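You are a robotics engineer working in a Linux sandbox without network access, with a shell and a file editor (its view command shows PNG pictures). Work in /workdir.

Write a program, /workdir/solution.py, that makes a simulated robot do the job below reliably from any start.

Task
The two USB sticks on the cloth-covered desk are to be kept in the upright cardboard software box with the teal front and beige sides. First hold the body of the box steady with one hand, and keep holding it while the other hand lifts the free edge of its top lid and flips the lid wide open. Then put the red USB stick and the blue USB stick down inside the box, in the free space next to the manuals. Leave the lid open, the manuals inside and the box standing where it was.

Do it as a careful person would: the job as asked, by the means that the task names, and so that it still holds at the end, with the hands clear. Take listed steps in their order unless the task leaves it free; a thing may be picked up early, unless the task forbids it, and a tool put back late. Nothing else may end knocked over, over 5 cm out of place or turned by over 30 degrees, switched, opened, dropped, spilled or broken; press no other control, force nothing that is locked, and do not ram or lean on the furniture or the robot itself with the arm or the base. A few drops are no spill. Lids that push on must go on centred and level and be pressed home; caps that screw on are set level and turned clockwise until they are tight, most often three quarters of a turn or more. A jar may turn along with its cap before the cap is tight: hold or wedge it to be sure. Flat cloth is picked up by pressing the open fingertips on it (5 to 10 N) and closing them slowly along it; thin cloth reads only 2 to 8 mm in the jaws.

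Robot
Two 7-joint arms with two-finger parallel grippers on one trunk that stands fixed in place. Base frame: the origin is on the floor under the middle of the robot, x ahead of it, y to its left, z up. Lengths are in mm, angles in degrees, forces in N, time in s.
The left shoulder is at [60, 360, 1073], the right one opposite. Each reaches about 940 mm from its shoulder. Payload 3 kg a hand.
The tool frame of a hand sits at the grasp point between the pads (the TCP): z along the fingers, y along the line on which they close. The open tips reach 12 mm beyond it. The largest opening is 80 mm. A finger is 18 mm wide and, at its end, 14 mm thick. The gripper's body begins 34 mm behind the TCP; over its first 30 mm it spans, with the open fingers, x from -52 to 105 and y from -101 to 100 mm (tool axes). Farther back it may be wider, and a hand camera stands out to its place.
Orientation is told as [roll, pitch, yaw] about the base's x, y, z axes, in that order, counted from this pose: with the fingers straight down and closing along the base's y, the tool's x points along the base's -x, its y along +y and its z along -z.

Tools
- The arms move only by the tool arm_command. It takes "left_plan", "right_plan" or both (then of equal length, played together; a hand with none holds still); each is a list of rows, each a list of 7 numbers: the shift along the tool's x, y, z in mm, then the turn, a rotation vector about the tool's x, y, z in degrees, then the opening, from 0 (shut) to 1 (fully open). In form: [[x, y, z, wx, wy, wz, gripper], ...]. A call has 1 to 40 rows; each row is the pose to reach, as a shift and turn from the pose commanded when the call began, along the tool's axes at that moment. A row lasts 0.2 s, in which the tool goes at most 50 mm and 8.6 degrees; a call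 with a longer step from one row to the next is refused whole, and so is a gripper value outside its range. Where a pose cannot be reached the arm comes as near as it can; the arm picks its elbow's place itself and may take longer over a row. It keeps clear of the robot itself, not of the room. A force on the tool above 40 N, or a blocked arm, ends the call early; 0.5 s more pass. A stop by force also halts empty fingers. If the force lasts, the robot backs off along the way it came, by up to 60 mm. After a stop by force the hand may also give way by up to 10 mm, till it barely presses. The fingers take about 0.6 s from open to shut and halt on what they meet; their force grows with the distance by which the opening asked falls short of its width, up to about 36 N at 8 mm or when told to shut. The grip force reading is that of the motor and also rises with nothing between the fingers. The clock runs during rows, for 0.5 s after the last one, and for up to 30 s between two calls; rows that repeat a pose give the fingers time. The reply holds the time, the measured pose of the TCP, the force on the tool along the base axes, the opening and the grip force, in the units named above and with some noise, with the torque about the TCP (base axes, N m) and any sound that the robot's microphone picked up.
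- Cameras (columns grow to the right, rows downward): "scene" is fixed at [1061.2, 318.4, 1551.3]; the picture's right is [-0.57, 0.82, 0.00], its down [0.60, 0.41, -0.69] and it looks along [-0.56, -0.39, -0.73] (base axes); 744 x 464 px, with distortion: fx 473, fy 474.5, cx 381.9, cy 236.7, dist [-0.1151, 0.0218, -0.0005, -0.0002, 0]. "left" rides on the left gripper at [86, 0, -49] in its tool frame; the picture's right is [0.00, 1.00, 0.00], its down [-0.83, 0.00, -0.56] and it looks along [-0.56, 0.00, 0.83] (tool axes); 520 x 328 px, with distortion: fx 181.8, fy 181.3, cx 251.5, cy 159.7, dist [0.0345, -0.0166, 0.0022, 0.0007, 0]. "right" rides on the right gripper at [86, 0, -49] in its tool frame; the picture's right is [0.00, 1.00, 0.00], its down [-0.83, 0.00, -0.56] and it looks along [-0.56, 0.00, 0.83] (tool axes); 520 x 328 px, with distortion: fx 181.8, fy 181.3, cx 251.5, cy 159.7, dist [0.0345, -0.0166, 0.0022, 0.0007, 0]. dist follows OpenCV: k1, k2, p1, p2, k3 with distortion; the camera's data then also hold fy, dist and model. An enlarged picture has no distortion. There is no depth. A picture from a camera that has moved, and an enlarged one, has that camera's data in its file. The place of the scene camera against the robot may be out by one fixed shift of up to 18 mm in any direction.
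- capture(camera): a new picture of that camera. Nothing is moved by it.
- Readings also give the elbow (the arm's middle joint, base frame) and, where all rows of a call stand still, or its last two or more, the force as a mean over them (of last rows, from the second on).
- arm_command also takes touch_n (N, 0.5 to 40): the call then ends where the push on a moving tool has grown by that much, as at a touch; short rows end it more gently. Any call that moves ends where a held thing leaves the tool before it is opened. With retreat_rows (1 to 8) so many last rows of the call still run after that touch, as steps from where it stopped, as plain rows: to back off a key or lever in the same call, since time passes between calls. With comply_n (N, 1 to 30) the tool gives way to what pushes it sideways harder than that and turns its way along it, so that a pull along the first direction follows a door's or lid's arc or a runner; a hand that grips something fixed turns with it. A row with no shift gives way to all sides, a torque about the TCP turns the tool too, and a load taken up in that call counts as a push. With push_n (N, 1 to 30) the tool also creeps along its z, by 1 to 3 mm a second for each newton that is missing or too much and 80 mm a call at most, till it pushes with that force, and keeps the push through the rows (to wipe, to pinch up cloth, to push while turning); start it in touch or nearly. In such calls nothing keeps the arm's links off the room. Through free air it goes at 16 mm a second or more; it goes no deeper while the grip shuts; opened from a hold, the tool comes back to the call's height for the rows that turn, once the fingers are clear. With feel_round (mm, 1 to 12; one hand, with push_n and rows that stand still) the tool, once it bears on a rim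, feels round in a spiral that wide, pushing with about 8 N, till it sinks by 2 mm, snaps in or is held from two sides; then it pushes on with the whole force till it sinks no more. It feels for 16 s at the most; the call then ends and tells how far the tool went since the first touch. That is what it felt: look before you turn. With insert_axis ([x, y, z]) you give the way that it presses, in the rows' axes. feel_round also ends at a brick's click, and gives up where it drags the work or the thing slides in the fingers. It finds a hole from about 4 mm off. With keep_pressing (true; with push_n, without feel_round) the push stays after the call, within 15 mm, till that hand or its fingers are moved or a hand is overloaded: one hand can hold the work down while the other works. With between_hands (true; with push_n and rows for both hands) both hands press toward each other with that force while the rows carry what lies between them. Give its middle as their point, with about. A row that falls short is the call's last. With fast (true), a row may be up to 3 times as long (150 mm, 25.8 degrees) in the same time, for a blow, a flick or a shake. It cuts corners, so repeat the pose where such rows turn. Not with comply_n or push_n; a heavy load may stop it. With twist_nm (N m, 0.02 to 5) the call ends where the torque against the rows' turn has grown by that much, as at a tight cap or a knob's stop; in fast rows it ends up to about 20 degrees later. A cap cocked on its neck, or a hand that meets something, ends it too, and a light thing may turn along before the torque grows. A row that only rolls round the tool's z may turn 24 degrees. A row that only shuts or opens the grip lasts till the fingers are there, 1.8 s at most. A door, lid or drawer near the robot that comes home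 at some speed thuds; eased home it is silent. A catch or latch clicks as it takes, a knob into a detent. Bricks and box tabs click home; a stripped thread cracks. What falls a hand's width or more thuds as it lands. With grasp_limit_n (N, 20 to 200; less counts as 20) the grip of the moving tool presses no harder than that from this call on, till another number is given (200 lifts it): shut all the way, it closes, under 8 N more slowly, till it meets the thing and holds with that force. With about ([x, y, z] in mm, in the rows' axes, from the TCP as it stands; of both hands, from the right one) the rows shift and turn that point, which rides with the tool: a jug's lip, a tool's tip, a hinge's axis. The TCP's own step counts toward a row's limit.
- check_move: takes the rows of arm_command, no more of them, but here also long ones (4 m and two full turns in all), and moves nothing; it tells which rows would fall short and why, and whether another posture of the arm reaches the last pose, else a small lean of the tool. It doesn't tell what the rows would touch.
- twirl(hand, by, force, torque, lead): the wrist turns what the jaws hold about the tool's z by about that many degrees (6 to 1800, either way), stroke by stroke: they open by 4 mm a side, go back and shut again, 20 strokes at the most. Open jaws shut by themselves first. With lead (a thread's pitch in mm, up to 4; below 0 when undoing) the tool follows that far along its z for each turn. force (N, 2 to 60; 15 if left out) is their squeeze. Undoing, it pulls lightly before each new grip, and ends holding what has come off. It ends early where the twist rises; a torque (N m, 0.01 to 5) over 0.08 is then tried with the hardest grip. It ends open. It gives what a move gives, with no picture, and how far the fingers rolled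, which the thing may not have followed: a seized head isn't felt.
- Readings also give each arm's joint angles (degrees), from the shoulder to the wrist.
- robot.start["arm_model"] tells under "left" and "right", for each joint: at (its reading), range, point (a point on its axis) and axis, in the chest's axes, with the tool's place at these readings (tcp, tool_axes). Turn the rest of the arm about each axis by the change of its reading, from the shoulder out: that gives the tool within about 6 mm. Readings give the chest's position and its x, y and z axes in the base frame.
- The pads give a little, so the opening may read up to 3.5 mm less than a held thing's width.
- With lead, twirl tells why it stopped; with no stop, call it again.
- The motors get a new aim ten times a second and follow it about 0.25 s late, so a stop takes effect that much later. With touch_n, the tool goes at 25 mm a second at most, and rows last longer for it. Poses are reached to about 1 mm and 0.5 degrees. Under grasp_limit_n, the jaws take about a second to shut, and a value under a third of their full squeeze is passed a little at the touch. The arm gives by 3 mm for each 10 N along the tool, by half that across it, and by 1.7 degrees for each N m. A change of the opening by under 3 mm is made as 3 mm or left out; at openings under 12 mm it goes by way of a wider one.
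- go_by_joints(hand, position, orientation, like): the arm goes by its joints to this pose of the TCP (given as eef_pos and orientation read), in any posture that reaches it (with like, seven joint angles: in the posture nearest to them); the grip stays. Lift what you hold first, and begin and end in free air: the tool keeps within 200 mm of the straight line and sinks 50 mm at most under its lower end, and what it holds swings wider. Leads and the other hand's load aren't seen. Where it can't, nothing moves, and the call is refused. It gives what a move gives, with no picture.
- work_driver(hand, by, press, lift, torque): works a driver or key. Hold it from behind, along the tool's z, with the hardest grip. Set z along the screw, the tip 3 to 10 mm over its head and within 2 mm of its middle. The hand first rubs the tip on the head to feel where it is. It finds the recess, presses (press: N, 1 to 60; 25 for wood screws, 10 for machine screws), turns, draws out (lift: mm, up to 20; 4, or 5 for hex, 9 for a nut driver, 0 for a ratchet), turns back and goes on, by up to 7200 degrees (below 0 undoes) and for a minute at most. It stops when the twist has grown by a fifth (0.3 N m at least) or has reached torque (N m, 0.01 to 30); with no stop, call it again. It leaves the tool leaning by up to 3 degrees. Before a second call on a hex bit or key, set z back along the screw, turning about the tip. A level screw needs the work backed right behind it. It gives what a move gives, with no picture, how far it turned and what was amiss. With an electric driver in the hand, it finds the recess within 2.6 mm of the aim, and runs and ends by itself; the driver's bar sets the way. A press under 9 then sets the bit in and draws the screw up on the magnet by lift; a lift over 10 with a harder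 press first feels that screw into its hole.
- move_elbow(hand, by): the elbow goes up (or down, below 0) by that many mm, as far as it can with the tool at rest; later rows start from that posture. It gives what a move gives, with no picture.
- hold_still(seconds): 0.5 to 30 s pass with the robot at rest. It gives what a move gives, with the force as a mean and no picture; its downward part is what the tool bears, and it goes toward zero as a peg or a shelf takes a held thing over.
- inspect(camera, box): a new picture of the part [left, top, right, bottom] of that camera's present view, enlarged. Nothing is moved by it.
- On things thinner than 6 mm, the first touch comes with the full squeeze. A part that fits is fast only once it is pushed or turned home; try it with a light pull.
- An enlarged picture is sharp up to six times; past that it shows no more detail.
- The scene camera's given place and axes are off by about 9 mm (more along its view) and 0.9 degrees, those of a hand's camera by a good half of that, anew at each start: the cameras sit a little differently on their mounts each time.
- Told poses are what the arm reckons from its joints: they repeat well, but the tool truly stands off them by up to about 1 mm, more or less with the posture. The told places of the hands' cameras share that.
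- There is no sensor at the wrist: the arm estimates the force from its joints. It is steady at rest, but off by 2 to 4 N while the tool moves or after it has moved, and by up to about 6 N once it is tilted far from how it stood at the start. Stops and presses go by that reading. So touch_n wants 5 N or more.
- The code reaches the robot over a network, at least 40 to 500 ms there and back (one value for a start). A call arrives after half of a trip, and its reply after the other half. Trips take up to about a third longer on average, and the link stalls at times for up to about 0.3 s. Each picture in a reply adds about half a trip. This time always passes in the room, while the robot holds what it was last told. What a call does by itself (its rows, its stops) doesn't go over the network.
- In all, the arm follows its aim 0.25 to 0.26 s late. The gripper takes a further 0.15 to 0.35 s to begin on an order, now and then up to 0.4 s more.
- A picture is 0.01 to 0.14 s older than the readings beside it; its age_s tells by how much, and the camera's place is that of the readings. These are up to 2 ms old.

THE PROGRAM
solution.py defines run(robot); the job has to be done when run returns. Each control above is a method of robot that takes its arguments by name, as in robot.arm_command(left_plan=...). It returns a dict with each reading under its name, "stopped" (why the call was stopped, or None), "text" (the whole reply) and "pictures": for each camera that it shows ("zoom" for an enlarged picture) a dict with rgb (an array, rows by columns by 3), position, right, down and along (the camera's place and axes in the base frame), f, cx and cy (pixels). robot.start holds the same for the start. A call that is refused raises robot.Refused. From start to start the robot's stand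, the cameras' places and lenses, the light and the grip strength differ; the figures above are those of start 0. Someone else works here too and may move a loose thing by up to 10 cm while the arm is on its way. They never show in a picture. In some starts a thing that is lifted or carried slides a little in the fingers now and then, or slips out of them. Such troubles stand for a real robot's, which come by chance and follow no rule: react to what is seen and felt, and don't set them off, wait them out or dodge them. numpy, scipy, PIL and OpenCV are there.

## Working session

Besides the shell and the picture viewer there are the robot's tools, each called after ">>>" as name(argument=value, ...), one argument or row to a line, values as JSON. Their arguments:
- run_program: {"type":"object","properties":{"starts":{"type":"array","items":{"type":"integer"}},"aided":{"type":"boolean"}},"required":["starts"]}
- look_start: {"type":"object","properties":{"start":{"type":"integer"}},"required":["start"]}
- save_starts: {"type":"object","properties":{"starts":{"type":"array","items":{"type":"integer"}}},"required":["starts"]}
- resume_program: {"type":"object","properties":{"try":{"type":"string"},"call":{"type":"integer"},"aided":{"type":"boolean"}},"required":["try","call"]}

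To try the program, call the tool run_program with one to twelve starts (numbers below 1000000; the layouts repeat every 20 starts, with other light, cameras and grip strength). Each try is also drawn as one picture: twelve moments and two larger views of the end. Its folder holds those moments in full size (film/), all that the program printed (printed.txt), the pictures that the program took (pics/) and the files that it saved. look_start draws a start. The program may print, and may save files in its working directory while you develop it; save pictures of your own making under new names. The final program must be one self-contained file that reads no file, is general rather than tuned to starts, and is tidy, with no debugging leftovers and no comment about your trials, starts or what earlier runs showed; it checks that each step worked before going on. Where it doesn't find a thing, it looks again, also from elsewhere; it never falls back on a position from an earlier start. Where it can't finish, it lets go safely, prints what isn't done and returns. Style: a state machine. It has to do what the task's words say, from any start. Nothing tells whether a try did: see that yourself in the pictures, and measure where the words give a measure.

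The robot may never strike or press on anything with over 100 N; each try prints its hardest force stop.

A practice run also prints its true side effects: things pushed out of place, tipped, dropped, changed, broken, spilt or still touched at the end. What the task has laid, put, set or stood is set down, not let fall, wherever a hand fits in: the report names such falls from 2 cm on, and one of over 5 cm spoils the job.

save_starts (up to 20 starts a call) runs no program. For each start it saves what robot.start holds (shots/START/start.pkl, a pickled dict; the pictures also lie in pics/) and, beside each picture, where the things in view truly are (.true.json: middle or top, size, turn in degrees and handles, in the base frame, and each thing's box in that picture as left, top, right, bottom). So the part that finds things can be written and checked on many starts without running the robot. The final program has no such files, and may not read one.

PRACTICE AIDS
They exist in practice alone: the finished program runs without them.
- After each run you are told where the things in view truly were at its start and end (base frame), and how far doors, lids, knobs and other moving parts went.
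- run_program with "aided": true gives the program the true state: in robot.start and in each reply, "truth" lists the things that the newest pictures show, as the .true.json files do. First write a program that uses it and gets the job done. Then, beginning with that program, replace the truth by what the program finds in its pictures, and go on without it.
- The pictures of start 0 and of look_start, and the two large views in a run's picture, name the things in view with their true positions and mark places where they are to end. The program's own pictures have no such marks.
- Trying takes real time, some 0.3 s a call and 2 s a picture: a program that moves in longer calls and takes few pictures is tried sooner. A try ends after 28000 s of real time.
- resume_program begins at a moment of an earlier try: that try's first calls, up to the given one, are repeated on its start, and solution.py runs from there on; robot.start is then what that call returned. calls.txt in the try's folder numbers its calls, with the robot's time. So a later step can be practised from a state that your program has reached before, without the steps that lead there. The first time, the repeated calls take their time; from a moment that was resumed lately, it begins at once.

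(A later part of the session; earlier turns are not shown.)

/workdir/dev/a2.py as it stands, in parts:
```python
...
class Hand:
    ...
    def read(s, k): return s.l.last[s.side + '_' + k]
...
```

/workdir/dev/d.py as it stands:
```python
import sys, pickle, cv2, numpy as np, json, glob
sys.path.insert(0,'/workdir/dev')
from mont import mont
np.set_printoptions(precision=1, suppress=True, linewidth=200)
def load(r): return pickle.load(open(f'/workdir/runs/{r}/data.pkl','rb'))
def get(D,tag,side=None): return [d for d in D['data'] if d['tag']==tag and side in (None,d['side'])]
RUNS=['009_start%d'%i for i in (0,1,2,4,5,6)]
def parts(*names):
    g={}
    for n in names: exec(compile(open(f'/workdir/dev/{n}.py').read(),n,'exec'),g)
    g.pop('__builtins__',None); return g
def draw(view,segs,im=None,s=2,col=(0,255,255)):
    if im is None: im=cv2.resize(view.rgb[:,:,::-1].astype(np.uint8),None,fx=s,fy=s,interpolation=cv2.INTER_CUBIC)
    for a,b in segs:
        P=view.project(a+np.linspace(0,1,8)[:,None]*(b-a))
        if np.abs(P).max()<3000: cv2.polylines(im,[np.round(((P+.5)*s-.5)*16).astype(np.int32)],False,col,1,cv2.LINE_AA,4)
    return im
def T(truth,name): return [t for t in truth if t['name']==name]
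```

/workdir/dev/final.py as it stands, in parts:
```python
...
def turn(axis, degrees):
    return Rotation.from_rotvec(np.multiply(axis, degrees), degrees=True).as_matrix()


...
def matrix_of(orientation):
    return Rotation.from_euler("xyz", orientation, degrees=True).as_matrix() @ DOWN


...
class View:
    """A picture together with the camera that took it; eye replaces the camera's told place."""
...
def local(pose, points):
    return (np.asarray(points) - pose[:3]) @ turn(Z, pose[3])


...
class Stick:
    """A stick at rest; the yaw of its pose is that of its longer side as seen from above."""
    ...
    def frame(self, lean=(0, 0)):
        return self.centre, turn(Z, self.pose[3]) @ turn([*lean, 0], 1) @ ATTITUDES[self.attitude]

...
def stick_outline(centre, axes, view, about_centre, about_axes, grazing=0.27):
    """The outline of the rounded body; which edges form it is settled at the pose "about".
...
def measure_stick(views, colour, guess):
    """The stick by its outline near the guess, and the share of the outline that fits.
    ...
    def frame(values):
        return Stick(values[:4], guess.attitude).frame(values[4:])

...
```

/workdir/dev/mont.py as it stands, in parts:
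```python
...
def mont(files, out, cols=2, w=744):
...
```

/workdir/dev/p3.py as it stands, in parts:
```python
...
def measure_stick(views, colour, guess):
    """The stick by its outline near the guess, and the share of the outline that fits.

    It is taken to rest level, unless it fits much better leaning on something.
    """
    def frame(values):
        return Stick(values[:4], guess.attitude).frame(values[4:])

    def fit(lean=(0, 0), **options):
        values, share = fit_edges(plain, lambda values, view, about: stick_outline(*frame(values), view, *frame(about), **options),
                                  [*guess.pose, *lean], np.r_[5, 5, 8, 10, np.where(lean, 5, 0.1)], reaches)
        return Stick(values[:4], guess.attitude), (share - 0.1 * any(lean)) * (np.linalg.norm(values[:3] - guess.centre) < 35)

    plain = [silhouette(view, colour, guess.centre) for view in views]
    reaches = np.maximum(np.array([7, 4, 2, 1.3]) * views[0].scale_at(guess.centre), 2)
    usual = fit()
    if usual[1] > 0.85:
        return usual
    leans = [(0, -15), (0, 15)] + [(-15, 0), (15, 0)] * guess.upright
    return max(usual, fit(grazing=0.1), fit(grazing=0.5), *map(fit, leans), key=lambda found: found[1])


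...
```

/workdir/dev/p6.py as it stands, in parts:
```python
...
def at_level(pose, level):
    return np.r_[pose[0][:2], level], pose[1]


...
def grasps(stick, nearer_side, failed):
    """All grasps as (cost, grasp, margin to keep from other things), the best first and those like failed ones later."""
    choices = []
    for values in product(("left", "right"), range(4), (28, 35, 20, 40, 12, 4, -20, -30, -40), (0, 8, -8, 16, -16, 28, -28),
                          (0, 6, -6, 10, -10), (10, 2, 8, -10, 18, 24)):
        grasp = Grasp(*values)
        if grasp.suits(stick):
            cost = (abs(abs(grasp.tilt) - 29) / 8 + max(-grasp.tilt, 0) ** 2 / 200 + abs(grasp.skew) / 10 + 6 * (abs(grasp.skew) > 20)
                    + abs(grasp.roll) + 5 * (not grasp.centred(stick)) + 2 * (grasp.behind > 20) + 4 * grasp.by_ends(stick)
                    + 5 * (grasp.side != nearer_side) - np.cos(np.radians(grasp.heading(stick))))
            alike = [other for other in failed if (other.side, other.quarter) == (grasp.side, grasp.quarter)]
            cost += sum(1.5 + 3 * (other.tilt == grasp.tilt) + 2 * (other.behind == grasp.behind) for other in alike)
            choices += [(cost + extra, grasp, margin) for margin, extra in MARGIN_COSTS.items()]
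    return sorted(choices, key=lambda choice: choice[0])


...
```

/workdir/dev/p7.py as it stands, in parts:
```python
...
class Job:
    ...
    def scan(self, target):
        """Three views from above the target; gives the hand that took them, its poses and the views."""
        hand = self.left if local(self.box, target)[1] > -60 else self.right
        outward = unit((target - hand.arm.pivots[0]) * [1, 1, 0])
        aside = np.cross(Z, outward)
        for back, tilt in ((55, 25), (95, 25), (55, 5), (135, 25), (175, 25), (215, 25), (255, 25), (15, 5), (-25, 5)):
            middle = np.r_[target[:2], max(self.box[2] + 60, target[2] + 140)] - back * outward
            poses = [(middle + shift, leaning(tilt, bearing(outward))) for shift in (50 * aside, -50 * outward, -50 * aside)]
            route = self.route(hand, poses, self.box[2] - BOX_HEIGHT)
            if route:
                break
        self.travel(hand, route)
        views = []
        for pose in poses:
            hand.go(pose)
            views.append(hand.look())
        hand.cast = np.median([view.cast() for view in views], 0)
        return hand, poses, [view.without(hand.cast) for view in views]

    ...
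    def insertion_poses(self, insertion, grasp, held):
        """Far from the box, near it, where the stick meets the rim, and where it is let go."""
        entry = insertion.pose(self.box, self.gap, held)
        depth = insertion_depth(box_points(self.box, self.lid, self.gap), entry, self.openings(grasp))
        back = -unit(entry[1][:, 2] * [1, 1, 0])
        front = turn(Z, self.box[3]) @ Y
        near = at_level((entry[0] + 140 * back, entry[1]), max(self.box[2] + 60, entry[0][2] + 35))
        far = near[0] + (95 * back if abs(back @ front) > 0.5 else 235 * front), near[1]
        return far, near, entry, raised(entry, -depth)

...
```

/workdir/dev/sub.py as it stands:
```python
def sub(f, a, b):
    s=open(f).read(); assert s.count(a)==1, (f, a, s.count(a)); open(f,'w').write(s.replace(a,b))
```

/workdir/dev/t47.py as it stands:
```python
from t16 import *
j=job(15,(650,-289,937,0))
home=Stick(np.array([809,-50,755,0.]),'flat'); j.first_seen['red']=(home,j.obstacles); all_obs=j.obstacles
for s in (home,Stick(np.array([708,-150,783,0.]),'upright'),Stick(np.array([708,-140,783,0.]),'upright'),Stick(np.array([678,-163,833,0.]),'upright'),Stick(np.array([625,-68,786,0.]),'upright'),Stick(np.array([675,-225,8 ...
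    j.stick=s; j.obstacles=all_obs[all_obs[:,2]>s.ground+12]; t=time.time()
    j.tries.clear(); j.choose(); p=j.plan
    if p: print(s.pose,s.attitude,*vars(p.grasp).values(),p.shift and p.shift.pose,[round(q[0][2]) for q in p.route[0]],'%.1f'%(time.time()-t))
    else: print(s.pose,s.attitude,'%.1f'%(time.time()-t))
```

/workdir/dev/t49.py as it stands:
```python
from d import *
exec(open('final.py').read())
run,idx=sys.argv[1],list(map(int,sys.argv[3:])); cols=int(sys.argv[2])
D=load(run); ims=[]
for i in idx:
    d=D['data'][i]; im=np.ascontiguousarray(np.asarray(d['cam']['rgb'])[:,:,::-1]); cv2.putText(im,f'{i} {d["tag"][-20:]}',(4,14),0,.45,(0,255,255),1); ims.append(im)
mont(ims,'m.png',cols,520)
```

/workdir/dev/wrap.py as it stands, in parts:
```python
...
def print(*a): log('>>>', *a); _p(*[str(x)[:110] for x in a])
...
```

>>> run_program(
  starts=[130,131,132,133],
)

```text
start 130: the program ran to its end; ended at 408 s after 252 calls; force stops 0; side effects: none; picture: runs/027_start130/film.png
truly, at the start (base frame, mm): software box middle [650.0, -289.0, 868.0], turned 180.0 degrees; software box lid middle [650.0, -289.0, 937.0], turned to -0.0 degrees (shut 0.0, open 170.0); usb stick middle [815.0, -50.0, 755.0], turned -90.0 degrees; usb stick middle [575.0, 130.0, 755.0], turned -90.0 degrees; monitor screen middle [1017.0, 200.0, 1033.0], turned to -0.0 degrees (shut -6.0, open 15.0); left mouse button middle [660.0, 24.0, 774.0], slid to -0.0 (shut 0.0, open 1.0); right mouse button middle [663.0, -6.0, 774.0], slid to -0.0 (shut 0.0, open 1.0); computer mouse middle [627.0, 5.0, 770.0], turned -84.0 degrees; keypad minus key middle [692.0, 199.0, 764.0], slid to -0.0 (shut 0.0, open 2.0); keypad plus key middle [673.0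, 198.0, 762.0], slid to -0.0 (shut 0.0, open 2.0); keypad star key middle [710.0, 200.0, 765.0], slid to -0.0 (shut 0.0, open 2.0); keypad enter key middle [645.0, 197.0, 759.0], slid to -0.0 (shut 0.0, open 2.0)
truly, at the end (base frame, mm): software box middle [650.0, -289.0, 868.0], turned 179.0 degrees; software box lid middle [649.0, -347.0, 942.0], turned to 170.0 degrees (shut 0.0, open 170.0); usb stick middle [669.0, -306.0, 813.0], turned 37.0 degrees; usb stick middle [625.0, -306.0, 831.0], turned 0.0 degrees; right mouse button middle [663.0, -6.0, 774.0], slid to -0.0 (shut 0.0, open 1.0); computer mouse middle [627.0, 5.0, 770.0], turned -84.0 degrees; left mouse button middle [660.0, 24.0, 774.0], slid to -0.0 (shut 0.0, open 1.0); manual middle [650.0, -273.0, 867.0], turned 180.0 degrees; mouse mat middle [613.0, -18.0, 751.0], turned -90.0 degrees; manual middle [650.0, -289.0, 867.0], turned 179.0 degrees; handbook cover middle [661.0, -270.0, 799.0], turned to -0.0 degrees (shut 0.0, open 175.0); handbook middle [660.0, -270.0, 787.0], turned -91.0 degrees; course book cover middle [660.0, -271.0, 775.0], turned to -0.0 degrees (shut 0.0, open 175.0); course book middle [660.0, -271.0, 762.0], turned -91.0 degrees; mouse cord middle [794.0, 58.0, 753.0]; keypad enter key middle [645.0, 197.0, 759.0], slid to -0.0 (shut 0.0, open 2.0)
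truly, parts that move: software box lid turns from 0 (shut) to 170 (open) degrees: -0 at the start, -0 to 170 on the way, 170 at the end; monitor screen turns from -6 (shut) to 15 (open) degrees: -0 at the start, -0 to -0 on the way, -0 at the end; left mouse button slides from 0 (shut) to 1 (open) mm: -0 at the start, -0 to -0 on the way, -0 at the end; right mouse button slides from 0 (shut) to 1 (open) mm: -0 at the start, -0 to -0 on the way, -0 at the end; keypad minus key slides from 0 (shut) to 2 (open) mm: -0 at the start, -0 to -0 on the way, -0 at the end; keypad plus key slides from 0 (shut) to 2 (open) mm: -0 at the start, -0 to -0 on the way, -0 at the end; keypad star key slides from 0 (shut) to 2 (open) mm: -0 at the start, -0 to -0 on the way, -0 at the end; keypad enter key slides from 0 (shut) to 2 (open) mm: -0 at the start, -0 to -0 on the way, -0 at the end
plan [808. -49. 753.  -0.] flat left 0 28 8 0 10 
DROP insert [27. 61. 63.]
insert: dropped
The red stick is not in the gap.
plan [ 627. -229.  805.    4.] flat left 1 -30 0 0 10 
plan [568. 131. 754.  -0.] flat left 0 28 0 0 10 
DROP insert [-19.  69.  66.]
insert: dropped
The blue stick is not in the gap.
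plan [ 630. -228.  832.   -1.] upright left 3 40 0 0 10 
Done: the lid is open and both sticks are in the box.
t 408.0

start 131: the program ran to its end; ended at 418 s after 291 calls; force stops 0; side effects: none; picture: runs/027_start131/film.png
truly, at the start (base frame, mm): software box middle [650.0, -239.0, 868.0], turned 180.0 degrees; software box lid middle [650.0, -239.0, 937.0], turned to -0.0 degrees (shut 0.0, open 170.0); usb stick middle [815.0, 0.0, 755.0], turned -90.0 degrees; usb stick middle [575.0, 180.0, 755.0], turned -90.0 degrees
truly, at the end (base frame, mm): software box middle [650.0, -242.0, 868.0], turned -179.0 degrees; software box lid middle [651.0, -299.0, 945.0], turned to 164.6 degrees (shut 0.0, open 170.0); usb stick middle [695.0, -258.0, 831.0], turned -179.0 degrees; usb stick middle [653.0, -257.0, 823.0], turned 180.0 degrees; right mouse button middle [663.0, 44.0, 774.0], slid to -0.0 (shut 0.0, open 1.0); computer mouse middle [627.0, 55.0, 770.0], turned -84.0 degrees; left mouse button middle [660.0, 74.0, 774.0], slid to -0.0 (shut 0.0, open 1.0); manual middle [650.0, -225.0, 867.0], turned -180.0 degrees; mouse mat middle [613.0, 32.0, 751.0], turned -90.0 degrees; manual middle [650.0, -241.0, 867.0], turned -180.0 degrees; handbook cover middle [661.0, -220.0, 799.0], turned to -0.0 degrees (shut 0.0, open 175.0); handbook middle [660.0, -220.0, 787.0], turned -91.0 degrees; course book cover middle [660.0, -221.0, 775.0], turned to -0.0 degrees (shut 0.0, open 175.0); course book middle [660.0, -221.0, 762.0], turned -91.0 degrees; mouse cord middle [794.0, 109.0, 753.0]; keypad enter key middle [645.0, 247.0, 759.0], slid to -0.0 (shut 0.0, open 2.0)
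truly, parts that move: software box lid turns from 0 (shut) to 170 (open) degrees: -0 at the start, -0 to 164.6 on the way, 164.6 at the end; handbook cover turns from 0 (shut) to 175 (open) degrees: -0 at the start, -0 to -0 on the way, -0 at the end; course book cover turns from 0 (shut) to 175 (open) degrees: -0 at the start, -0 to -0 on the way, -0 at the end; right mouse button slides from 0 (shut) to 1 (open) mm: -0 at the start, -0 to -0 on the way, -0 at the end; scroll wheel turns from 0 (shut) to 360 (open) degrees: -0 at the start, -0 to -0 on the way, -0 at the end; left mouse button slides from 0 (shut) to 1 (open) mm: -0 at the start, -0 to -0 on the way, -0 at the end; keypad enter key slides from 0 (shut) to 2 (open) mm: -0 at the start, -0 to -0 on the way, -0 at the end; keypad dot key slides from 0 (shut) to 2 (open) mm: -0 at the start, -0 to -0 on the way, -0 at the end
plan [810.  -3. 754.   0.] flat left 0 28 16 0 10 
DROP insert [30. 63. 67.]
insert: dropped
The red stick is not in the gap.
plan [ 681. -194.  833.    3.] upright left 1 -40 0 0 10 
insert: stopped in row 8 (left hand): the held thing left the tool; the commanded pose is now the measured one
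plan [666. -84. 756.  65.] flat left 2 35 8 0 10 
plan [570. 178. 755.   0.] flat left 0 28 0 0 10 
DROP insert [-66.  73.  64.]
insert: dropped
The blue stick is not in the gap.
plan [ 582. -150.  804.  -89.] flat left 0 40 0 0 10 
Done: the lid is open and both sticks are in the box.
t 418.0

start 132: the program ran to its end; ended at 509 s after 387 calls; force stops 0; side effects: none; picture: runs/027_start132/film.png
truly, at the start (base frame, mm): software box middle [650.0, -239.0, 868.0], turned 180.0 degrees; software box lid middle [650.0, -239.0, 937.0], turned to -0.0 degrees (shut 0.0, open 170.0); usb stick middle [815.0, 0.0, 755.0], turned -90.0 degrees; usb stick middle [575.0, 180.0, 755.0], turned -90.0 degrees
truly, at the end (base frame, mm): software box middle [650.0, -238.0, 868.0], turned 179.0 degrees; software box lid middle [649.0, -294.0, 946.0], turned to 163.1 degrees (shut 0.0, open 170.0); usb stick middle [703.0, -193.0, 809.0], turned 164.0 degrees; usb stick middle [669.0, -195.0, 809.0], turned 163.0 degrees; manual middle [651.0, -221.0, 867.0], turned 179.0 degrees; manual middle [650.0, -237.0, 867.0], turned 179.0 degrees; handbook cover middle [661.0, -220.0, 799.0], turned to -0.0 degrees (shut 0.0, open 175.0); handbook middle [660.0, -220.0, 787.0], turned -91.0 degrees; course book cover middle [660.0, -221.0, 775.0], turned to -0.0 degrees (shut 0.0, open 175.0); course book middle [660.0, -221.0, 762.0], turned -91.0 degrees; right mouse button middle [663.0, 44.0, 774.0], slid to -0.0 (shut 0.0, open 1.0); computer mouse middle [627.0, 55.0, 770.0], turned -84.0 degrees; mouse mat middle [613.0, 32.0, 751.0], turned -90.0 degrees; left mouse button middle [660.0, 74.0, 774.0], slid to -0.0 (shut 0.0, open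 1.0); mouse cord middle [794.0, 108.0, 753.0]; studio speaker middle [1062.0, -234.0, 891.0], turned -90.0 degrees
truly, parts that move: software box lid turns from 0 (shut) to 170 (open) degrees: -0 at the start, -0 to 163.1 on the way, 163.1 at the end; handbook cover turns from 0 (shut) to 175 (open) degrees: -0 at the start, -0 to -0 on the way, -0 at the end; right mouse button slides from 0 (shut) to 1 (open) mm: -0 at the start, -0 to -0 on the way, -0 at the end; scroll wheel turns from 0 (shut) to 360 (open) degrees: -0 at the start, -0 to -0 on the way, -0 at the end; left mouse button slides from 0 (shut) to 1 (open) mm: -0 at the start, -0 to -0 on the way, -0 at the end; keypad enter key slides from 0 (shut) to 2 (open) mm: -0 at the start, -0 to -0 on the way, -0 at the end; keypad dot key slides from 0 (shut) to 2 (open) mm: -0 at the start, -0 to -0 on the way, -0 at the end; keypad plus key slides from 0 (shut) to 2 (open) mm: -0 at the start, -0 to -0 on the way, -0 at the end
plan [809.  -0. 756.  -0.] flat left 0 28 16 0 10 
DROP insert [19. 63. 67.]
insert: dropped
The red stick is not in the gap.
The red stick is not found.
plan [569. 180. 754.  -0.] flat left 0 28 0 0 10 
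DROP insert [-15.  53.  65.]
insert: dropped
The blue stick is not in the gap.
No grasp reaches the blue stick.
plan [ 675. -196.  808.  -13.] on edge left 1 -40 0 0 10 
pick: stopped in row 5 (left hand): the force on the tool changed by as much as was asked; the commanded pose 
No grasp reaches the blue stick.
plan [ 675. -196.  809.  -13.] on edge right 1 -40 0 0 10 
pick: stopped in row 5 (right hand): the force on the tool changed by as much as was asked; the commanded pose
No grasp reaches the blue stick.
No grasp reaches the blue stick.
Not done: put the red stick in the box, put the blue stick in the box
t 508.6

start 133: the program ran to its end; ended at 823 s after 535 calls; force stops 0; side effects: none; picture: runs/027_start133/film.png
truly, at the start (base frame, mm): software box middle [650.0, -239.0, 868.0], turned 180.0 degrees; software box lid middle [650.0, -239.0, 937.0], turned to -0.0 degrees (shut 0.0, open 170.0); usb stick middle [815.0, 0.0, 755.0], turned -90.0 degrees; usb stick middle [575.0, 180.0, 755.0], turned -90.0 degrees; computer mouse middle [627.0, 55.0, 770.0], turned -84.0 degrees; right mouse button middle [663.0, 44.0, 774.0], slid to -0.0 (shut 0.0, open 1.0); left mouse button middle [660.0, 74.0, 774.0], slid to -0.0 (shut 0.0, open 1.0); mouse mat middle [613.0, 32.0, 751.0], turned -90.0 degrees
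truly, at the end (base frame, mm): software box middle [649.0, -241.0, 868.0], turned 179.0 degrees; software box lid middle [649.0, -297.0, 946.0], turned to 162.9 degrees (shut 0.0, open 170.0); usb stick middle [620.0, -258.0, 831.0], turned -1.0 degrees; computer mouse middle [630.0, 54.0, 770.0], turned -86.0 degrees; mouse mat middle [614.0, 32.0, 751.0], turned -90.0 degrees; manual middle [649.0, -224.0, 867.0], turned 179.0 degrees; right mouse button middle [666.0, 42.0, 774.0], slid to -0.0 (shut 0.0, open 1.0); left mouse button middle [664.0, 71.0, 774.0], slid to -0.0 (shut 0.0, open 1.0); manual middle [649.0, -241.0, 867.0], turned 179.0 degrees; handbook cover middle [661.0, -220.0, 799.0], turned to -0.0 degrees (shut 0.0, open 175.0); handbook middle [660.0, -220.0, 787.0], turned -91.0 degrees; course book cover middle [660.0, -221.0, 775.0], turned to -0.0 degrees (shut 0.0, open 175.0); course book middle [660.0, -221.0, 762.0], turned -91.0 degrees; keypad enter key middle [645.0, 247.0, 759.0], slid to -0.0 (shut 0.0, open 2.0); keypad dot key middle [634.0, 265.0, 759.0], slid to -0.0 (shut 0.0, open 2.0); keypad plus key middle [673.0, 248.0, 762.0], slid to -0.0 (shut 0.0, open 2.0)
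truly, parts that move: software box lid turns from 0 (shut) to 170 (open) degrees: -0 at the start, -0 to 162.9 on the way, 162.9 at the end; right mouse button slides from 0 (shut) to 1 (open) mm: -0 at the start, -0 to -0 on the way, -0 at the end; left mouse button slides from 0 (shut) to 1 (open) mm: -0 at the start, -0 to -0 on the way, -0 at the end; handbook cover turns from 0 (shut) to 175 (open) degrees: -0 at the start, -0 to -0 on the way, -0 at the end; scroll wheel turns from 0 (shut) to 360 (open) degrees: -0 at the start, -0 to -0 on the way, -0 at the end; keypad enter key slides from 0 (shut) to 2 (open) mm: -0 at the start, -0 to -0 on the way, -0 at the end; keypad dot key slides from 0 (shut) to 2 (open) mm: -0 at the start, -0 to -0 on the way, -0 at the end; keypad plus key slides from 0 (shut) to 2 (open) mm: -0 at the start, -0 to -0 on the way, -0 at the end
plan [807.  -0. 756.  -0.] flat left 0 28 8 0 10 
carry: stopped in row 5 (left hand): the held thing left the tool; the commanded pose is now the measured one
plan [805.   2. 754.   7.] flat left 0 28 0 0 10 
insert: stopped (left hand): the held thing left the tool; the commanded pose is now the measured one
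regain: the left hand fell short of its aim
plan [673. -55. 761.  89.] flat left 2 28 0 0 10 
carry: stopped in row 3 (left hand): the held thing left the tool; the commanded pose is now the measured one
plan [673. -56. 757.  89.] flat left 2 28 0 0 10 
carry: stopped in row 8 (left hand): the held thing left the tool; the commanded pose is now the measured one
plan [697. -54. 759. -86.] flat left 0 28 0 0 10 
carry: stopped (left hand): the held thing left the tool; the commanded pose is now the measured one
plan [825.  22. 757.  12.] on edge left 0 28 0 0 10 
carry: stopped in row 3 (left hand): the held thing left the tool; the commanded pose is now the measured one
plan [813.  18. 758.  11.] on edge left 0 28 0 0 10 
The red stick has slid in the fingers.
put_back: stopped in row 4 (left hand): the held thing left the tool; the commanded pose is now the measured o
plan [805.  -1. 757.   1.] on edge left 0 28 8 0 10 
DROP insert [-190.   76.   65.]
insert: dropped
The red stick is not found.
plan [567. 180. 753.  -0.] flat left 0 28 0 0 10 
DROP insert [-50.  65.  66.]
insert: dropped
The blue stick is not in the gap.
plan [ 527. -185.  758.    1.] on edge left 0 35 0 0 10 
Not done: put the red stick in the box
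t 823.4
```

```bash
cd /workdir; grep -n "" runs/027_start132/log.txt | awk -F: '/not in the gap/{c++} c==1' | cut -c1-200 | head -42; echo ...; grep -A12 -m1 "PLAN Stick(pose=array(\[ 67" runs/027_start132/log.txt | cut -c1-220
```

```text
118:>>> The red stick is not in the gap.
119:t=119.8 find_stick.scan.travel.park go r [ 519.3 -562.9 1200.3] [   0    0 -180] F [ 2 -1  0] o 79.9 e [  55 -438 1390]  
120:t=121.2 find_stick.scan.travel ar l [ 674.8   -7.2 1099.4] [  0 -62 -90] F [1 0 1] o 0.0 e [ 265  355 1327]  
121:       CHECK_MOVE every row is in reach
122:t=125.8 find_stick.scan.travel ar l [ 647.3 -162.4 1099.5] [  0  25 135] F [1 0 0] o 0.0 e [ 274  252 1295]  
123:t=126.6 find_stick.scan ar l [ 644.8 -161.8 1079.4] [  0  25 134] F [0 0 0] o 0.0 e [ 276  253 1294]  
124:  [32] find_stick.scan capture left
125:t=127.9 find_stick.scan ar l [ 574.9 -162.  1079.3] [  0  25 135] F [1 0 0] o 0.0 e [ 237  266 1331]  
126:  [33] find_stick.scan capture left
127:t=129.0 find_stick.scan ar l [ 576.2 -232.3 1079.7] [  0  25 135] F [1 1 0] o 0.0 e [ 261  221 1290]  
128:  [34] find_stick.scan capture left
129:       search_stick [(1.49, [656, 267, 741, 69], 'upright'), (1.39, [656, 254, 752, 73], 'upright'), (1.03, [721, 422, 747, 85], 'upright')] 0.1s
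130:  [35] find_stick.recognise inspect left
131:       measure_stick (Stick(pose=([ 671.6, -197.7,  830. ,  164.5]), attitude='upright'), f32(0.008680047)) 0.2s
132:       search_stick [(1.97, [572, 183, 751, 183], 'flat'), (1.96, [571, 184, 750, 183], 'flat'), (1.49, [572, 179, 747, 183], 'on edge')] 0.1s
133:  [36] find_stick.recognise inspect left
134:       measure_stick (Stick(pose=([571.6, 176.9, 758.6, 180.1]), attitude='flat'), f32(1.0)) 0.1s
135:       measure_stick (Stick(pose=([570.6, 196.4, 741.5, 180.1]), attitude='on edge'), f32(0.83611643)) 0.5s
136:t=131.2 find_stick.scan.travel ar l [ 576.4 -232.9 1097.8] [  0  25 135] F [0 1 0] o 0.0 e [ 258  222 1293]  
137:       CHECK_MOVE every row is in reach
138:t=133.9 find_stick.scan.travel ar l [ 650.6  151.5 1100.7] [  0  25 156] F [ 1  0 -1] o 0.0 e [ 147  335 1387]  
139:t=135.2 find_stick.scan ar l [651.5 151.2 998.2] [  0  25 156] F [ 1  1 -1] o 0.0 e [ 198  344 1368]  
140:  [37] find_stick.scan capture left
141:t=136.3 find_stick.scan ar l [586.1 126.  999.5] [  0  25 156] F [ 0  1 -1] o 0.0 e [ 149  329 1386]  
142:  [38] find_stick.scan capture left
143:t=137.4 find_stick.scan ar l [610.5  59.7 999.5] [  0  25 156] F [-1  0  0] o 0.0 e [ 194  324 1368]  
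144:  [39] find_stick.scan capture left
145:       search_stick [(2.37, [655, 267, 741, 94], 'upright'), (2.34, [654, 268, 739, 72], 'upright'), (1.73, [720, 422, 744, 90], 'upright')] 0.2s
146:  [40] find_stick.recognise inspect left
147:       measure_stick (Stick(pose=([ 669.4, -196.7,  820.2,   89.5]), attitude='flat'), f32(0.6779808)) 0.5s
148:       measure_stick (Stick(pose=([ 666.9, -174.8,  840.8,   74.2]), attitude='on edge'), f32(0.0)) 0.5s
149:  [41] find_stick.recognise inspect left
150:       measure_stick (Stick(pose=([ 669.4, -180.9,  829.8,   89.9]), attitude='flat'), f32(0.5097786)) 0.5s
151:       measure_stick (Stick(pose=([ 673.2, -179.8,  835.4,   92.7]), attitude='on edge'), f32(0.41660097)) 0.4s
152:       search_stick [(1.89, [570, 181, 750, 179], 'flat'), (1.89, [569, 181, 749, 178], 'flat'), (1.29, [569, 175, 748, 176], 'on edge')] 0.1s
153:  [42] find_stick.recognise inspect left
154:       measure_stick (Stick(pose=([571.2, 178.2, 758.8, 180.1]), attitude='flat'), f32(1.0)) 0.0s
155:       measure_stick (Stick(pose=([571. , 178. , 762. , 201.8]), attitude='on edge'), f32(0.7802577)) 0.4s
156:       CHECK_MOVE every row is in reach
157:t=141.9 find_stick.scan.travel ar l [519.2 154.9 999.4] [  0  25 150] F [1 0 0] o 0.0 e [  76  319 1397]  
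158:t=142.7 find_stick.scan ar l [518.4 155.1 999.6] [  0  25 150] F [0 1 1] o 0.0 e [  75  318 1397]  
159:  [43] find_stick.scan capture left
...
       PLAN Stick(pose=array([ 674.6, -196.5,  808.5,  -12.7]), attitude='on edge') Grasp(side='left', quarter=1, tilt=-40, skew=0, roll=0, behind=10) [ 27.1  49.   14.4  50.5  28.   67.2 -75.4] None 11.8s
t=371.0 pick.travel ar l [ 668.9 -121.1 1094.4] [  0  25 138] F [ 1  1 -1] o 0.0 e [ 261  256 1308]  
       CHECK_MOVE every row is in reach
t=375.2 pick.travel ar l [ 676.3 -187.3 1099. ] [   0  -40 -102] F [0 0 1] o 0.0 e [ 315  217 1219]  
t=382.8 pick ar l [ 678.2 -186.7  941.1] [   1  -40 -104] F [1 1 3] o 79.9 e [ 328  213 1187] STOP stopped in row 5 (left hand): the force on the tool changed by as much as was asked; the c 
>>> pick: stopped in row 5 (left hand): the force on the tool changed by as much as was asked; the commanded pose now lies on the row's line, as far along as the tool got
t=384.8 find_stick.scan.travel ar l [ 679.2 -187.  1098.4] [   0  -40 -103] F [0 1 0] o 79.9 e [ 316  213 1212]  
       CHECK_MOVE every row is in reach
t=389.1 find_stick.scan.travel ar l [ 668.1 -121.4 1098.9] [  0  26 138] F [0 0 0] o 79.9 e [ 258  255 1310]  
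t=390.4 find_stick.scan ar l [ 666.6 -121.9  998.9] [  0  25 138] F [0 0 1] o 79.9 e [ 279  246 1287]  
  [137] find_stick.scan capture left
t=391.6 find_stick.scan ar l [ 596.6 -125.   998.6] [  0  25 138] F [0 0 0] o 79.9 e [ 242  255 1323]  
  [138] find_stick.scan capture left
```

```bash
cd /workdir/dev; python t49.py 027_start132 3 32 34 35 37 40 137; sed -n 1,200p p2.py | grep -n -A22 "def box_points"
```

```text
164:def box_points(pose, angle, gap):
165-    """Points all over the rim of the open box, the manuals and the lid."""
166-    length = np.linspace(-HALF_LENGTH, HALF_LENGTH, 29)
167-    rim = np.r_[grid(length, [-HALF_WIDTH, HALF_WIDTH], [0]), grid(length[[0, -1]], np.linspace(-HALF_WIDTH, HALF_WIDTH, 13), [0])]
168-    manuals = grid(length, np.linspace(2 * gap + HALF_WIDTH, HALF_WIDTH, 8), [-6])
169-    lid = np.concatenate([np.linspace(*lid_corners(angle)[:2] * [0, 1, 1], 13) + x * X for x in length])
170-    return placed(pose, np.r_[rim, manuals, lid])[0]
171-
172-
```

View /workdir/dev/m.png

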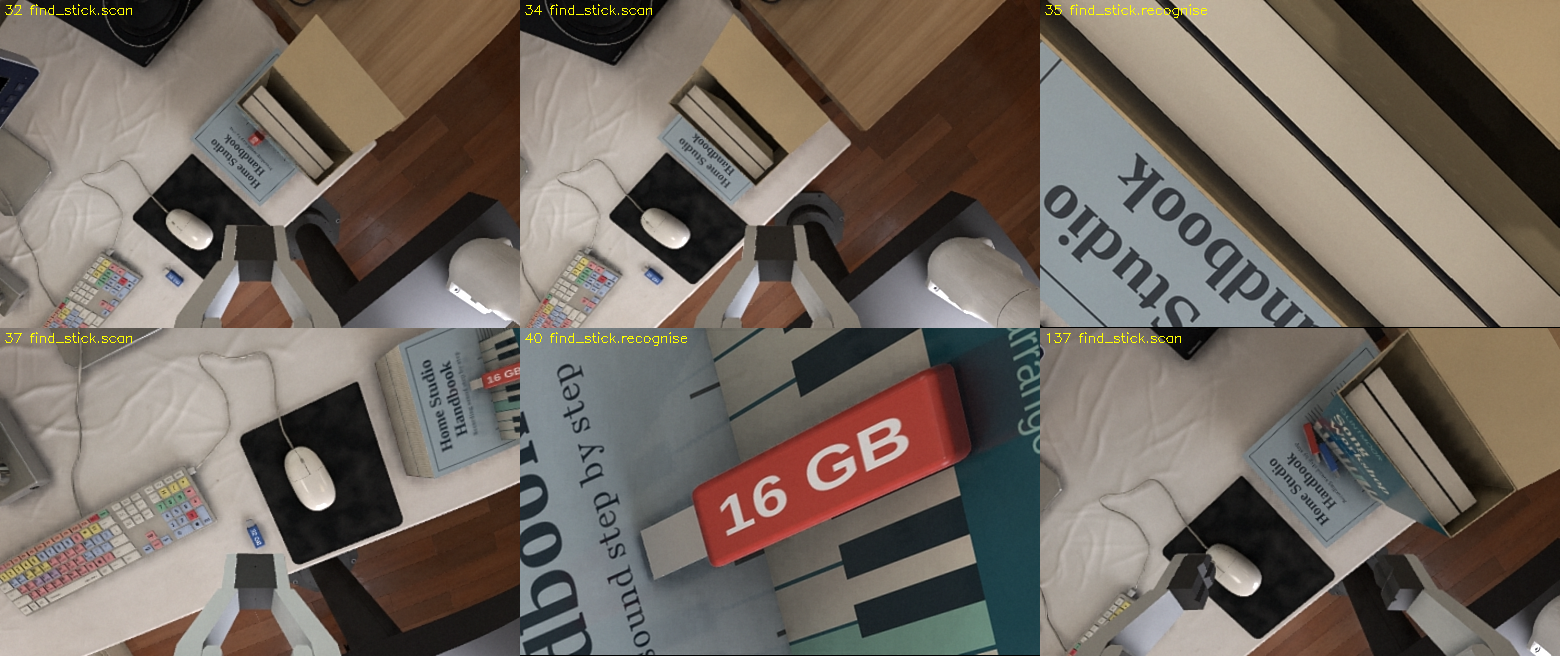

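```bash
cd /workdir; awk '/not in the gap/{c++} /not found/{exit} c==1' runs/027_start132/log.txt | grep -E "search_stick|measure_stick|inspect|capture|scan ar" | sed -E 's/ +/ /g; s/find_stick.//; s/F \[.*//' | cut -c1-170 | sed -n 36,100p
```

```text
 [45] scan capture left
 search_stick [(2.46, [654, 268, 743, -164], 'upright'), (2.45, [654, 264, 746, 49], 'upright'), (1.13, [714, 409, 758, 96], 'upright')] 0.1s
 search_stick [(2.37, [571, 181, 750, 181], 'flat'), (2.37, [570, 181, 751, -179], 'flat'), (1.49, [569, 180, 759, -181], 'on edge')] 0.1s
 [46] recognise inspect left
 measure_stick (Stick(pose=([568.8, 177.8, 760.7, 180. ]), attitude='flat'), f32(1.0)) 0.1s
 measure_stick (Stick(pose=([568.8, 182.1, 756.4, 180. ]), attitude='on edge'), f32(0.5555556)) 0.5s
t=149.2 scan ar l [786.7 147.8 999.1] [ 0 25 160] 
 [47] scan capture left
t=150.3 scan ar l [722.2 118.6 998.2] [ 0 25 159] 
 [48] scan capture left
t=151.4 scan ar l [ 752.7 54.4 1000.1] [ 0 25 160] 
 [49] scan capture left
 search_stick [(2.23, [655, 266, 744, 96], 'upright'), (2.13, [657, 264, 748, 101], 'upright'), (1.47, [723, 409, 757, 102], 'upright')] 0.2s
 [50] recognise inspect left
 measure_stick (Stick(pose=([ 674.9, -183.4, 833.7, 69.4]), attitude='flat'), f32(0.52584606)) 0.5s
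 measure_stick (Stick(pose=([ 668.7, -194.4, 814.8, 70.3]), attitude='on edge'), f32(0.3485311)) 0.5s
 search_stick [(0.23, [938, 276, 917, 99], 'upright')] 0.1s
t=157.2 scan ar l [ 670.1 -104. 999.6] [ 0 25 139] 
 [51] scan capture left
t=158.4 scan ar l [ 600.2 -106.9 999.2] [ 0 25 139] 
 [52] scan capture left
t=159.5 scan ar l [ 605.4 -178.4 999.8] [ 0 25 139] 
 [53] scan capture left
 search_stick [(1.85, [671, -201, 832, 164], 'upright'), (1.38, [656, 276, 735, 64], 'upright'), (0.79, [721, 432, 741, 93], 'upright')] 0.2s
 [54] recognise inspect left
 measure_stick (Stick(pose=([ 668.7, -201.3, 842. , 180. ]), attitude='upright'), f32(0.6705435)) 0.6s
 [55] recognise inspect left
 measure_stick (Stick(pose=([ 669.3, -199.7, 848.2, 89.5]), attitude='flat'), f32(0.59077305)) 0.5s
 measure_stick (Stick(pose=([ 656.4, -193.2, 943.3, 105.8]), attitude='on edge'), f32(0.0)) 0.5s
 search_stick [(2.02, [572, 181, 754, 179], 'flat'), (2.0, [571, 183, 753, 181], 'flat'), (1.48, [570, 181, 745, 181], 'on edge')] 0.1s
 [56] recognise inspect left
 measure_stick (Stick(pose=([571.6, 177.9, 757.5, 180.1]), attitude='flat'), f32(1.0)) 0.1s
 measure_stick (Stick(pose=([566.3, 207.2, 733.9, 180.1]), attitude='on edge'), f32(0.7635476)) 0.4s
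t=168.6 scan ar l [ 540.3 -100.1 999.4] [ 0 25 132] 
 [57] scan capture left
t=169.8 scan ar l [469.7 -97.7 999.3] [ 0 25 132] 
 [58] scan capture left
t=170.9 scan ar l [ 464.7 -168.5 999.5] [ 0 25 132] 
 [59] scan capture left
 search_stick [(1.69, [668, -193, 797, 128], 'upright'), (1.39, [655, 261, 746, 56], 'upright'), (1.1, [671, -197, 822, 143], 'on edge')] 0.2s
 [60] recognise inspect left
 measure_stick (Stick(pose=([ 670.6, -190.2, 786.4, 150.3]), attitude='upright'), f32(0.21624538)) 0.9s
 [61] recognise inspect left
 measure_stick (Stick(pose=([ 682. , -195.5, 808.9, 148.5]), attitude='flat'), f32(0.5402821)) 0.5s
 measure_stick (Stick(pose=([ 671.5, -196.3, 827.6, 153.6]), attitude='on edge'), f32(0.65436333)) 0.5s
 search_stick [(2.18, [571, 181, 754, -179], 'flat'), (2.17, [571, 182, 753, -179], 'flat'), (1.51, [571, 178, 748, -178], 'on edge')] 0.1s
 [62] recognise inspect left
 measure_stick (Stick(pose=([ 569.4, 175.3, 758.7, -180. ]), attitude='flat'), f32(0.95)) 0.1s
 measure_stick (Stick(pose=([ 572.3, 203.9, 735.3, -179.9]), attitude='on edge'), f32(0.77272725)) 0.5s
t=179.1 scan ar l [771.5 -82. 998.9] [ 0 25 145] 
 [63] scan capture left
t=180.3 scan ar l [701.6 -93.4 998.9] [ 0 25 145] 
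 [64] scan capture left
t=181.6 scan ar l [ 712.8 -164.7 999. ] [ 0 25 145] 
 [65] scan capture left
 search_stick [(1.85, [673, -201, 832, -175], 'upright'), (1.44, [658, 260, 747, 83], 'upright'), (1.35, [668, -199, 826, 55], 'flat')] 0.2s
 [66] recognise inspect left
 measure_stick (Stick(pose=([ 668.6, -204.9, 826.5, -179. ]), attitude='upright'), f32(0.4705609)) 0.7s
 [67] recognise inspect left
 measure_stick (Stick(pose=([ 664.1, -199.7, 822.4, 51.3]), attitude='flat'), f32(0.50516564)) 0.4s
 measure_stick (Stick(pose=([ 660.4, -198.4, 822.3, 45. ]), attitude='on edge'), f32(0.4437813)) 0.5s
 search_stick [(1.18, [572, 180, 755, 181], 'flat'), (0.88, [563, 191, 734, 183], 'on edge'), (0.5, [675, 2, 923, 178], 'upright')] 0.1s
 [68] recognise inspect left
 measure_stick (Stick(pose=([569.3, 180.3, 755.2, 180. ]), attitude='flat'), f32(0.875)) 0.1s
 measure_stick (Stick(pose=([560.5, 199.6, 738.8, 180. ]), attitude='on edge'), f32(0.73928297)) 0.5s
```

```bash
cd /workdir/dev; cat > t54.py <<'E'
from d import *
exec(open('final.py').read())
def view(D,i):
    d=D['data'][i]; r=d['read']; s=d['side']
    return View(d['cam'], np.array(r[s+'_eef_pos'])+matrix_of(r[s+'_orientation'])@D['mount'][s])
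if __name__=='__main__':
  D=load('027_start132'); ims=[]
  for i,g in ((54,[671,-201,832,164]),(66,[673,-201,832,-175]),(40,[671,-201,832,180])):
    v=view(D,i); s,sh=measure_stick([v],'red',Stick(np.array(g,float),'upright')); print(s,sh)
    c,a=s.frame(); ims.append(draw(v,stick_outline(c,a,v,c,a),s=1))
  mont(ims,'m.png',3,520)
E
python t54.py; grep -n -A42 "^def fit_edges" p1.py
```

```text
Stick(pose=array([ 668.7, -201.3,  842. ,  180. ]), attitude='upright') 0.6705434
Stick(pose=array([ 671.2, -204.5,  832.3, -180.3]), attitude='upright') 0.55828047
Stick(pose=array([ 669.4, -191. ,  841.5,  179.9]), attitude='upright') 0.86206895
130:def fit_edges(views, model, start, spread, reaches):
131-    """Fits the segments model(values, view) to the edges in the views.
132-
133-    spread tells how far the values may lie from start. Gives the values and the share of the edges that fits.
134-    """
135-    values = start = np.array(start, float)
136-
137-    def gaps(guess):
138-        out = []
139-        for view, (index, part, pixel, normal, _) in zip(views, found):
140-            a, b = model(guess, view, values)[index].swapaxes(0, 1)
141-            out.append(np.sum((view.project(a + part[:, None] * (b - a)) - pixel) * normal, 1))
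142-        return np.concatenate(out)
143-
144-    for reach in reaches:
145-        found = [find_edges(view, model(values, view, values), reach) for view in views]
146-        weight = np.concatenate([f[-1] for f in found])
147-        if len(weight) < 4:
148-            return values, 0.0
149-        fit = least_squares(lambda v: np.r_[gaps(v) * weight, (v - start) / spread * 0.3], values,
150-                            loss="cauchy", f_scale=reach / 4, x_scale=spread, max_nfev=20).x
151-        share = np.mean((np.abs(gaps(fit)) < 0.6 * reach) * weight)
152-        values = fit
153-    return values, share
154-
155-
156-# The border between a finger's dark pad and its light body, in tool axes from the pad's face.
157-PAD_BORDER = outline((7.9, 9.6, 10.9), (8.3, 9.4, -4.9), (8.7, 8.1, -5.2), (-8.9, 8.2, -5.0))
158-
159-
160-def camera_place(view, tcp, axes, opening):
161-    """Where a hand's camera truly sits, in tool axes, by where it sees its own fingers; and how well they fit."""
162-    brightness = view.log.mean(-1)
163-    along = np.linspace(0.1, 0.9, 6)[:, None]
164-    border = PAD_BORDER + Y * opening / 2
165-    top, back = (a + along * (b - a) for a, b in border[[0, 2]])
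166-    points = np.array([top + 1.2 * Y, top + 3 * Y, top - 1.2 * Y, top - 5 * Y, back + 1.2 * Y, back - 1.2 * Y])
167-
168-    def contrast(shifts):
169-        total = 0
170-        for side in (1, -1):
171-            seen = sample(brightness, view.project(tcp + (points * [1, side, 1] - shifts[:, None, None]) @ axes.T))
172-            light, dark = seen[:, :2].reshape(len(seen), -1), seen[:, 2:4].reshape(len(seen), -1)
```

View /workdir/dev/m.png

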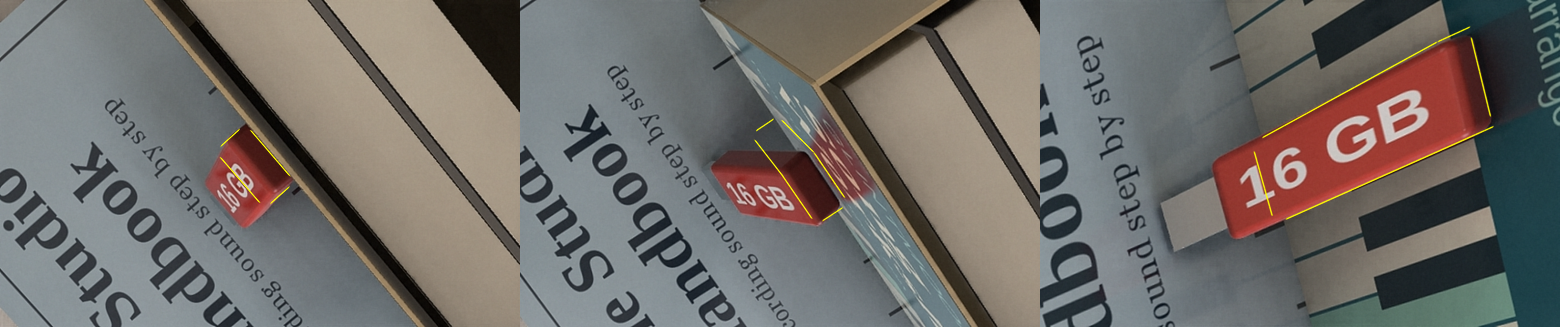

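```bash
cd /workdir/dev; python - <<'E'
from sub import sub
sub('p3.py','''    leans = [(0, -15), (0, 15)] + [(-15, 0), (15, 0)] * guess.upright
''','''    leans = [lean for k in (-15, 15) for lean in ([(0, k), (k, 0), (2 * k, 0)] if guess.upright else [(0, k), (0, 2.5 * k)])]
''')
sub('p6.py','(0, 8, -8, 16, -16, 28, -28),','(0, 8, -8, 12, -12, 16, -16, 28, -28),')
sub('p6.py','(10, 2, 8, -10, 18, 24))','(10, 2, 4.5, 8, -10, 18, 24))')
sub('p7.py','''        near = at_level((entry[0] + 140 * back, entry[1]), max(self.box[2] + 60, entry[0][2] + 35))
        far = near[0] + (95 * back if abs(back @ front) > 0.5 else 235 * front), near[1]
''','''        near = at_level((entry[0] + 55 * back, entry[1]), max(self.box[2] + 60, entry[0][2] + 35))
        far = near[0] + (180 * back if abs(back @ front) > 0.5 else 235 * front), near[1]
''')
sub('p7.py','''        hand = self.left if local(self.box, target)[1] > -60 else self.right
        outward''','''        along, before, _ = local(self.box, target)
        hand = self.left if before > -60 else self.right
        if abs(along) < 110 and -10 < before < 110:       # the box's front hides and mirrors what lies close to it
            target = target + turn(Z, self.box[3]) @ Y * min(110 - before, 70)
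        outward''')
E
./mk.sh wrap.py x7.py; python t54.py; timeout 550 python t47.py 2>&1 | grep -v "No grasp"
```

```text
1547 final.py
Stick(pose=array([ 668.7, -201.3,  842. ,  180. ]), attitude='upright') 0.6705434
Stick(pose=array([ 671.2, -204.5,  832.3, -180.3]), attitude='upright') 0.55828047
Stick(pose=array([ 669.4, -191. ,  841.5,  179.9]), attitude='upright') 0.86206895
[809. -50. 755.   0.] flat left 0 28 8 0 10 None [997, 765] 0.2
[ 708. -150.  783.    0.] upright left 1 -30 0 0 10 None [1097, 802] 9.2
[ 708. -140.  783.    0.] upright left 3 35 0 0 10 None [1097, 802] 1.7
[ 678. -163.  833.    0.] upright left 3 35 0 0 2 None [1097, 852] 0.4
[625. -68. 786.   0.] upright left 0 40 0 0 2 None [997, 805] 1.2
[ 675. -225.  805.  -64.] flat left 2 -20 -8 0 18 [809. -50. 755.   0.] [1097, 814, 927, 927, 764] 3.2
[ 640. -243.  805.    0.] flat 11.5
[ 708. -144.  755.    0.] flat left 3 35 0 0 10 [778.7 -78.2 755.    0. ] [1097, 765, 853, 853, 765] 42.7
[ 660. -209.  809.    0.] on edge right 1 -20 0 0 2 None [1097, 814] 14.0
[ 660. -209.  805.   45.] flat right 0 -20 16 0 10 None [1097, 814] 11.8
[ 679. -149.  771.    0.] upright left 3 35 0 0 10 None [1097, 790] 10.2
[ 660. -280.  937.   20.] flat right 0 20 0 0 10 [809. -50. 755.   0.] [1097, 946, 986, 986, 764] 0.2
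[ 660. -320.  948.   20.] flat right 0 20 8 0 10 [809. -50. 755.   0.] [1097, 957, 1002, 1002, 764] 0.2
[ 834. -135.  755.   -6.] flat right 0 20 0 0 10 [809. -50. 755.   0.] [1097, 764, 804, 804, 764] 0.2
```

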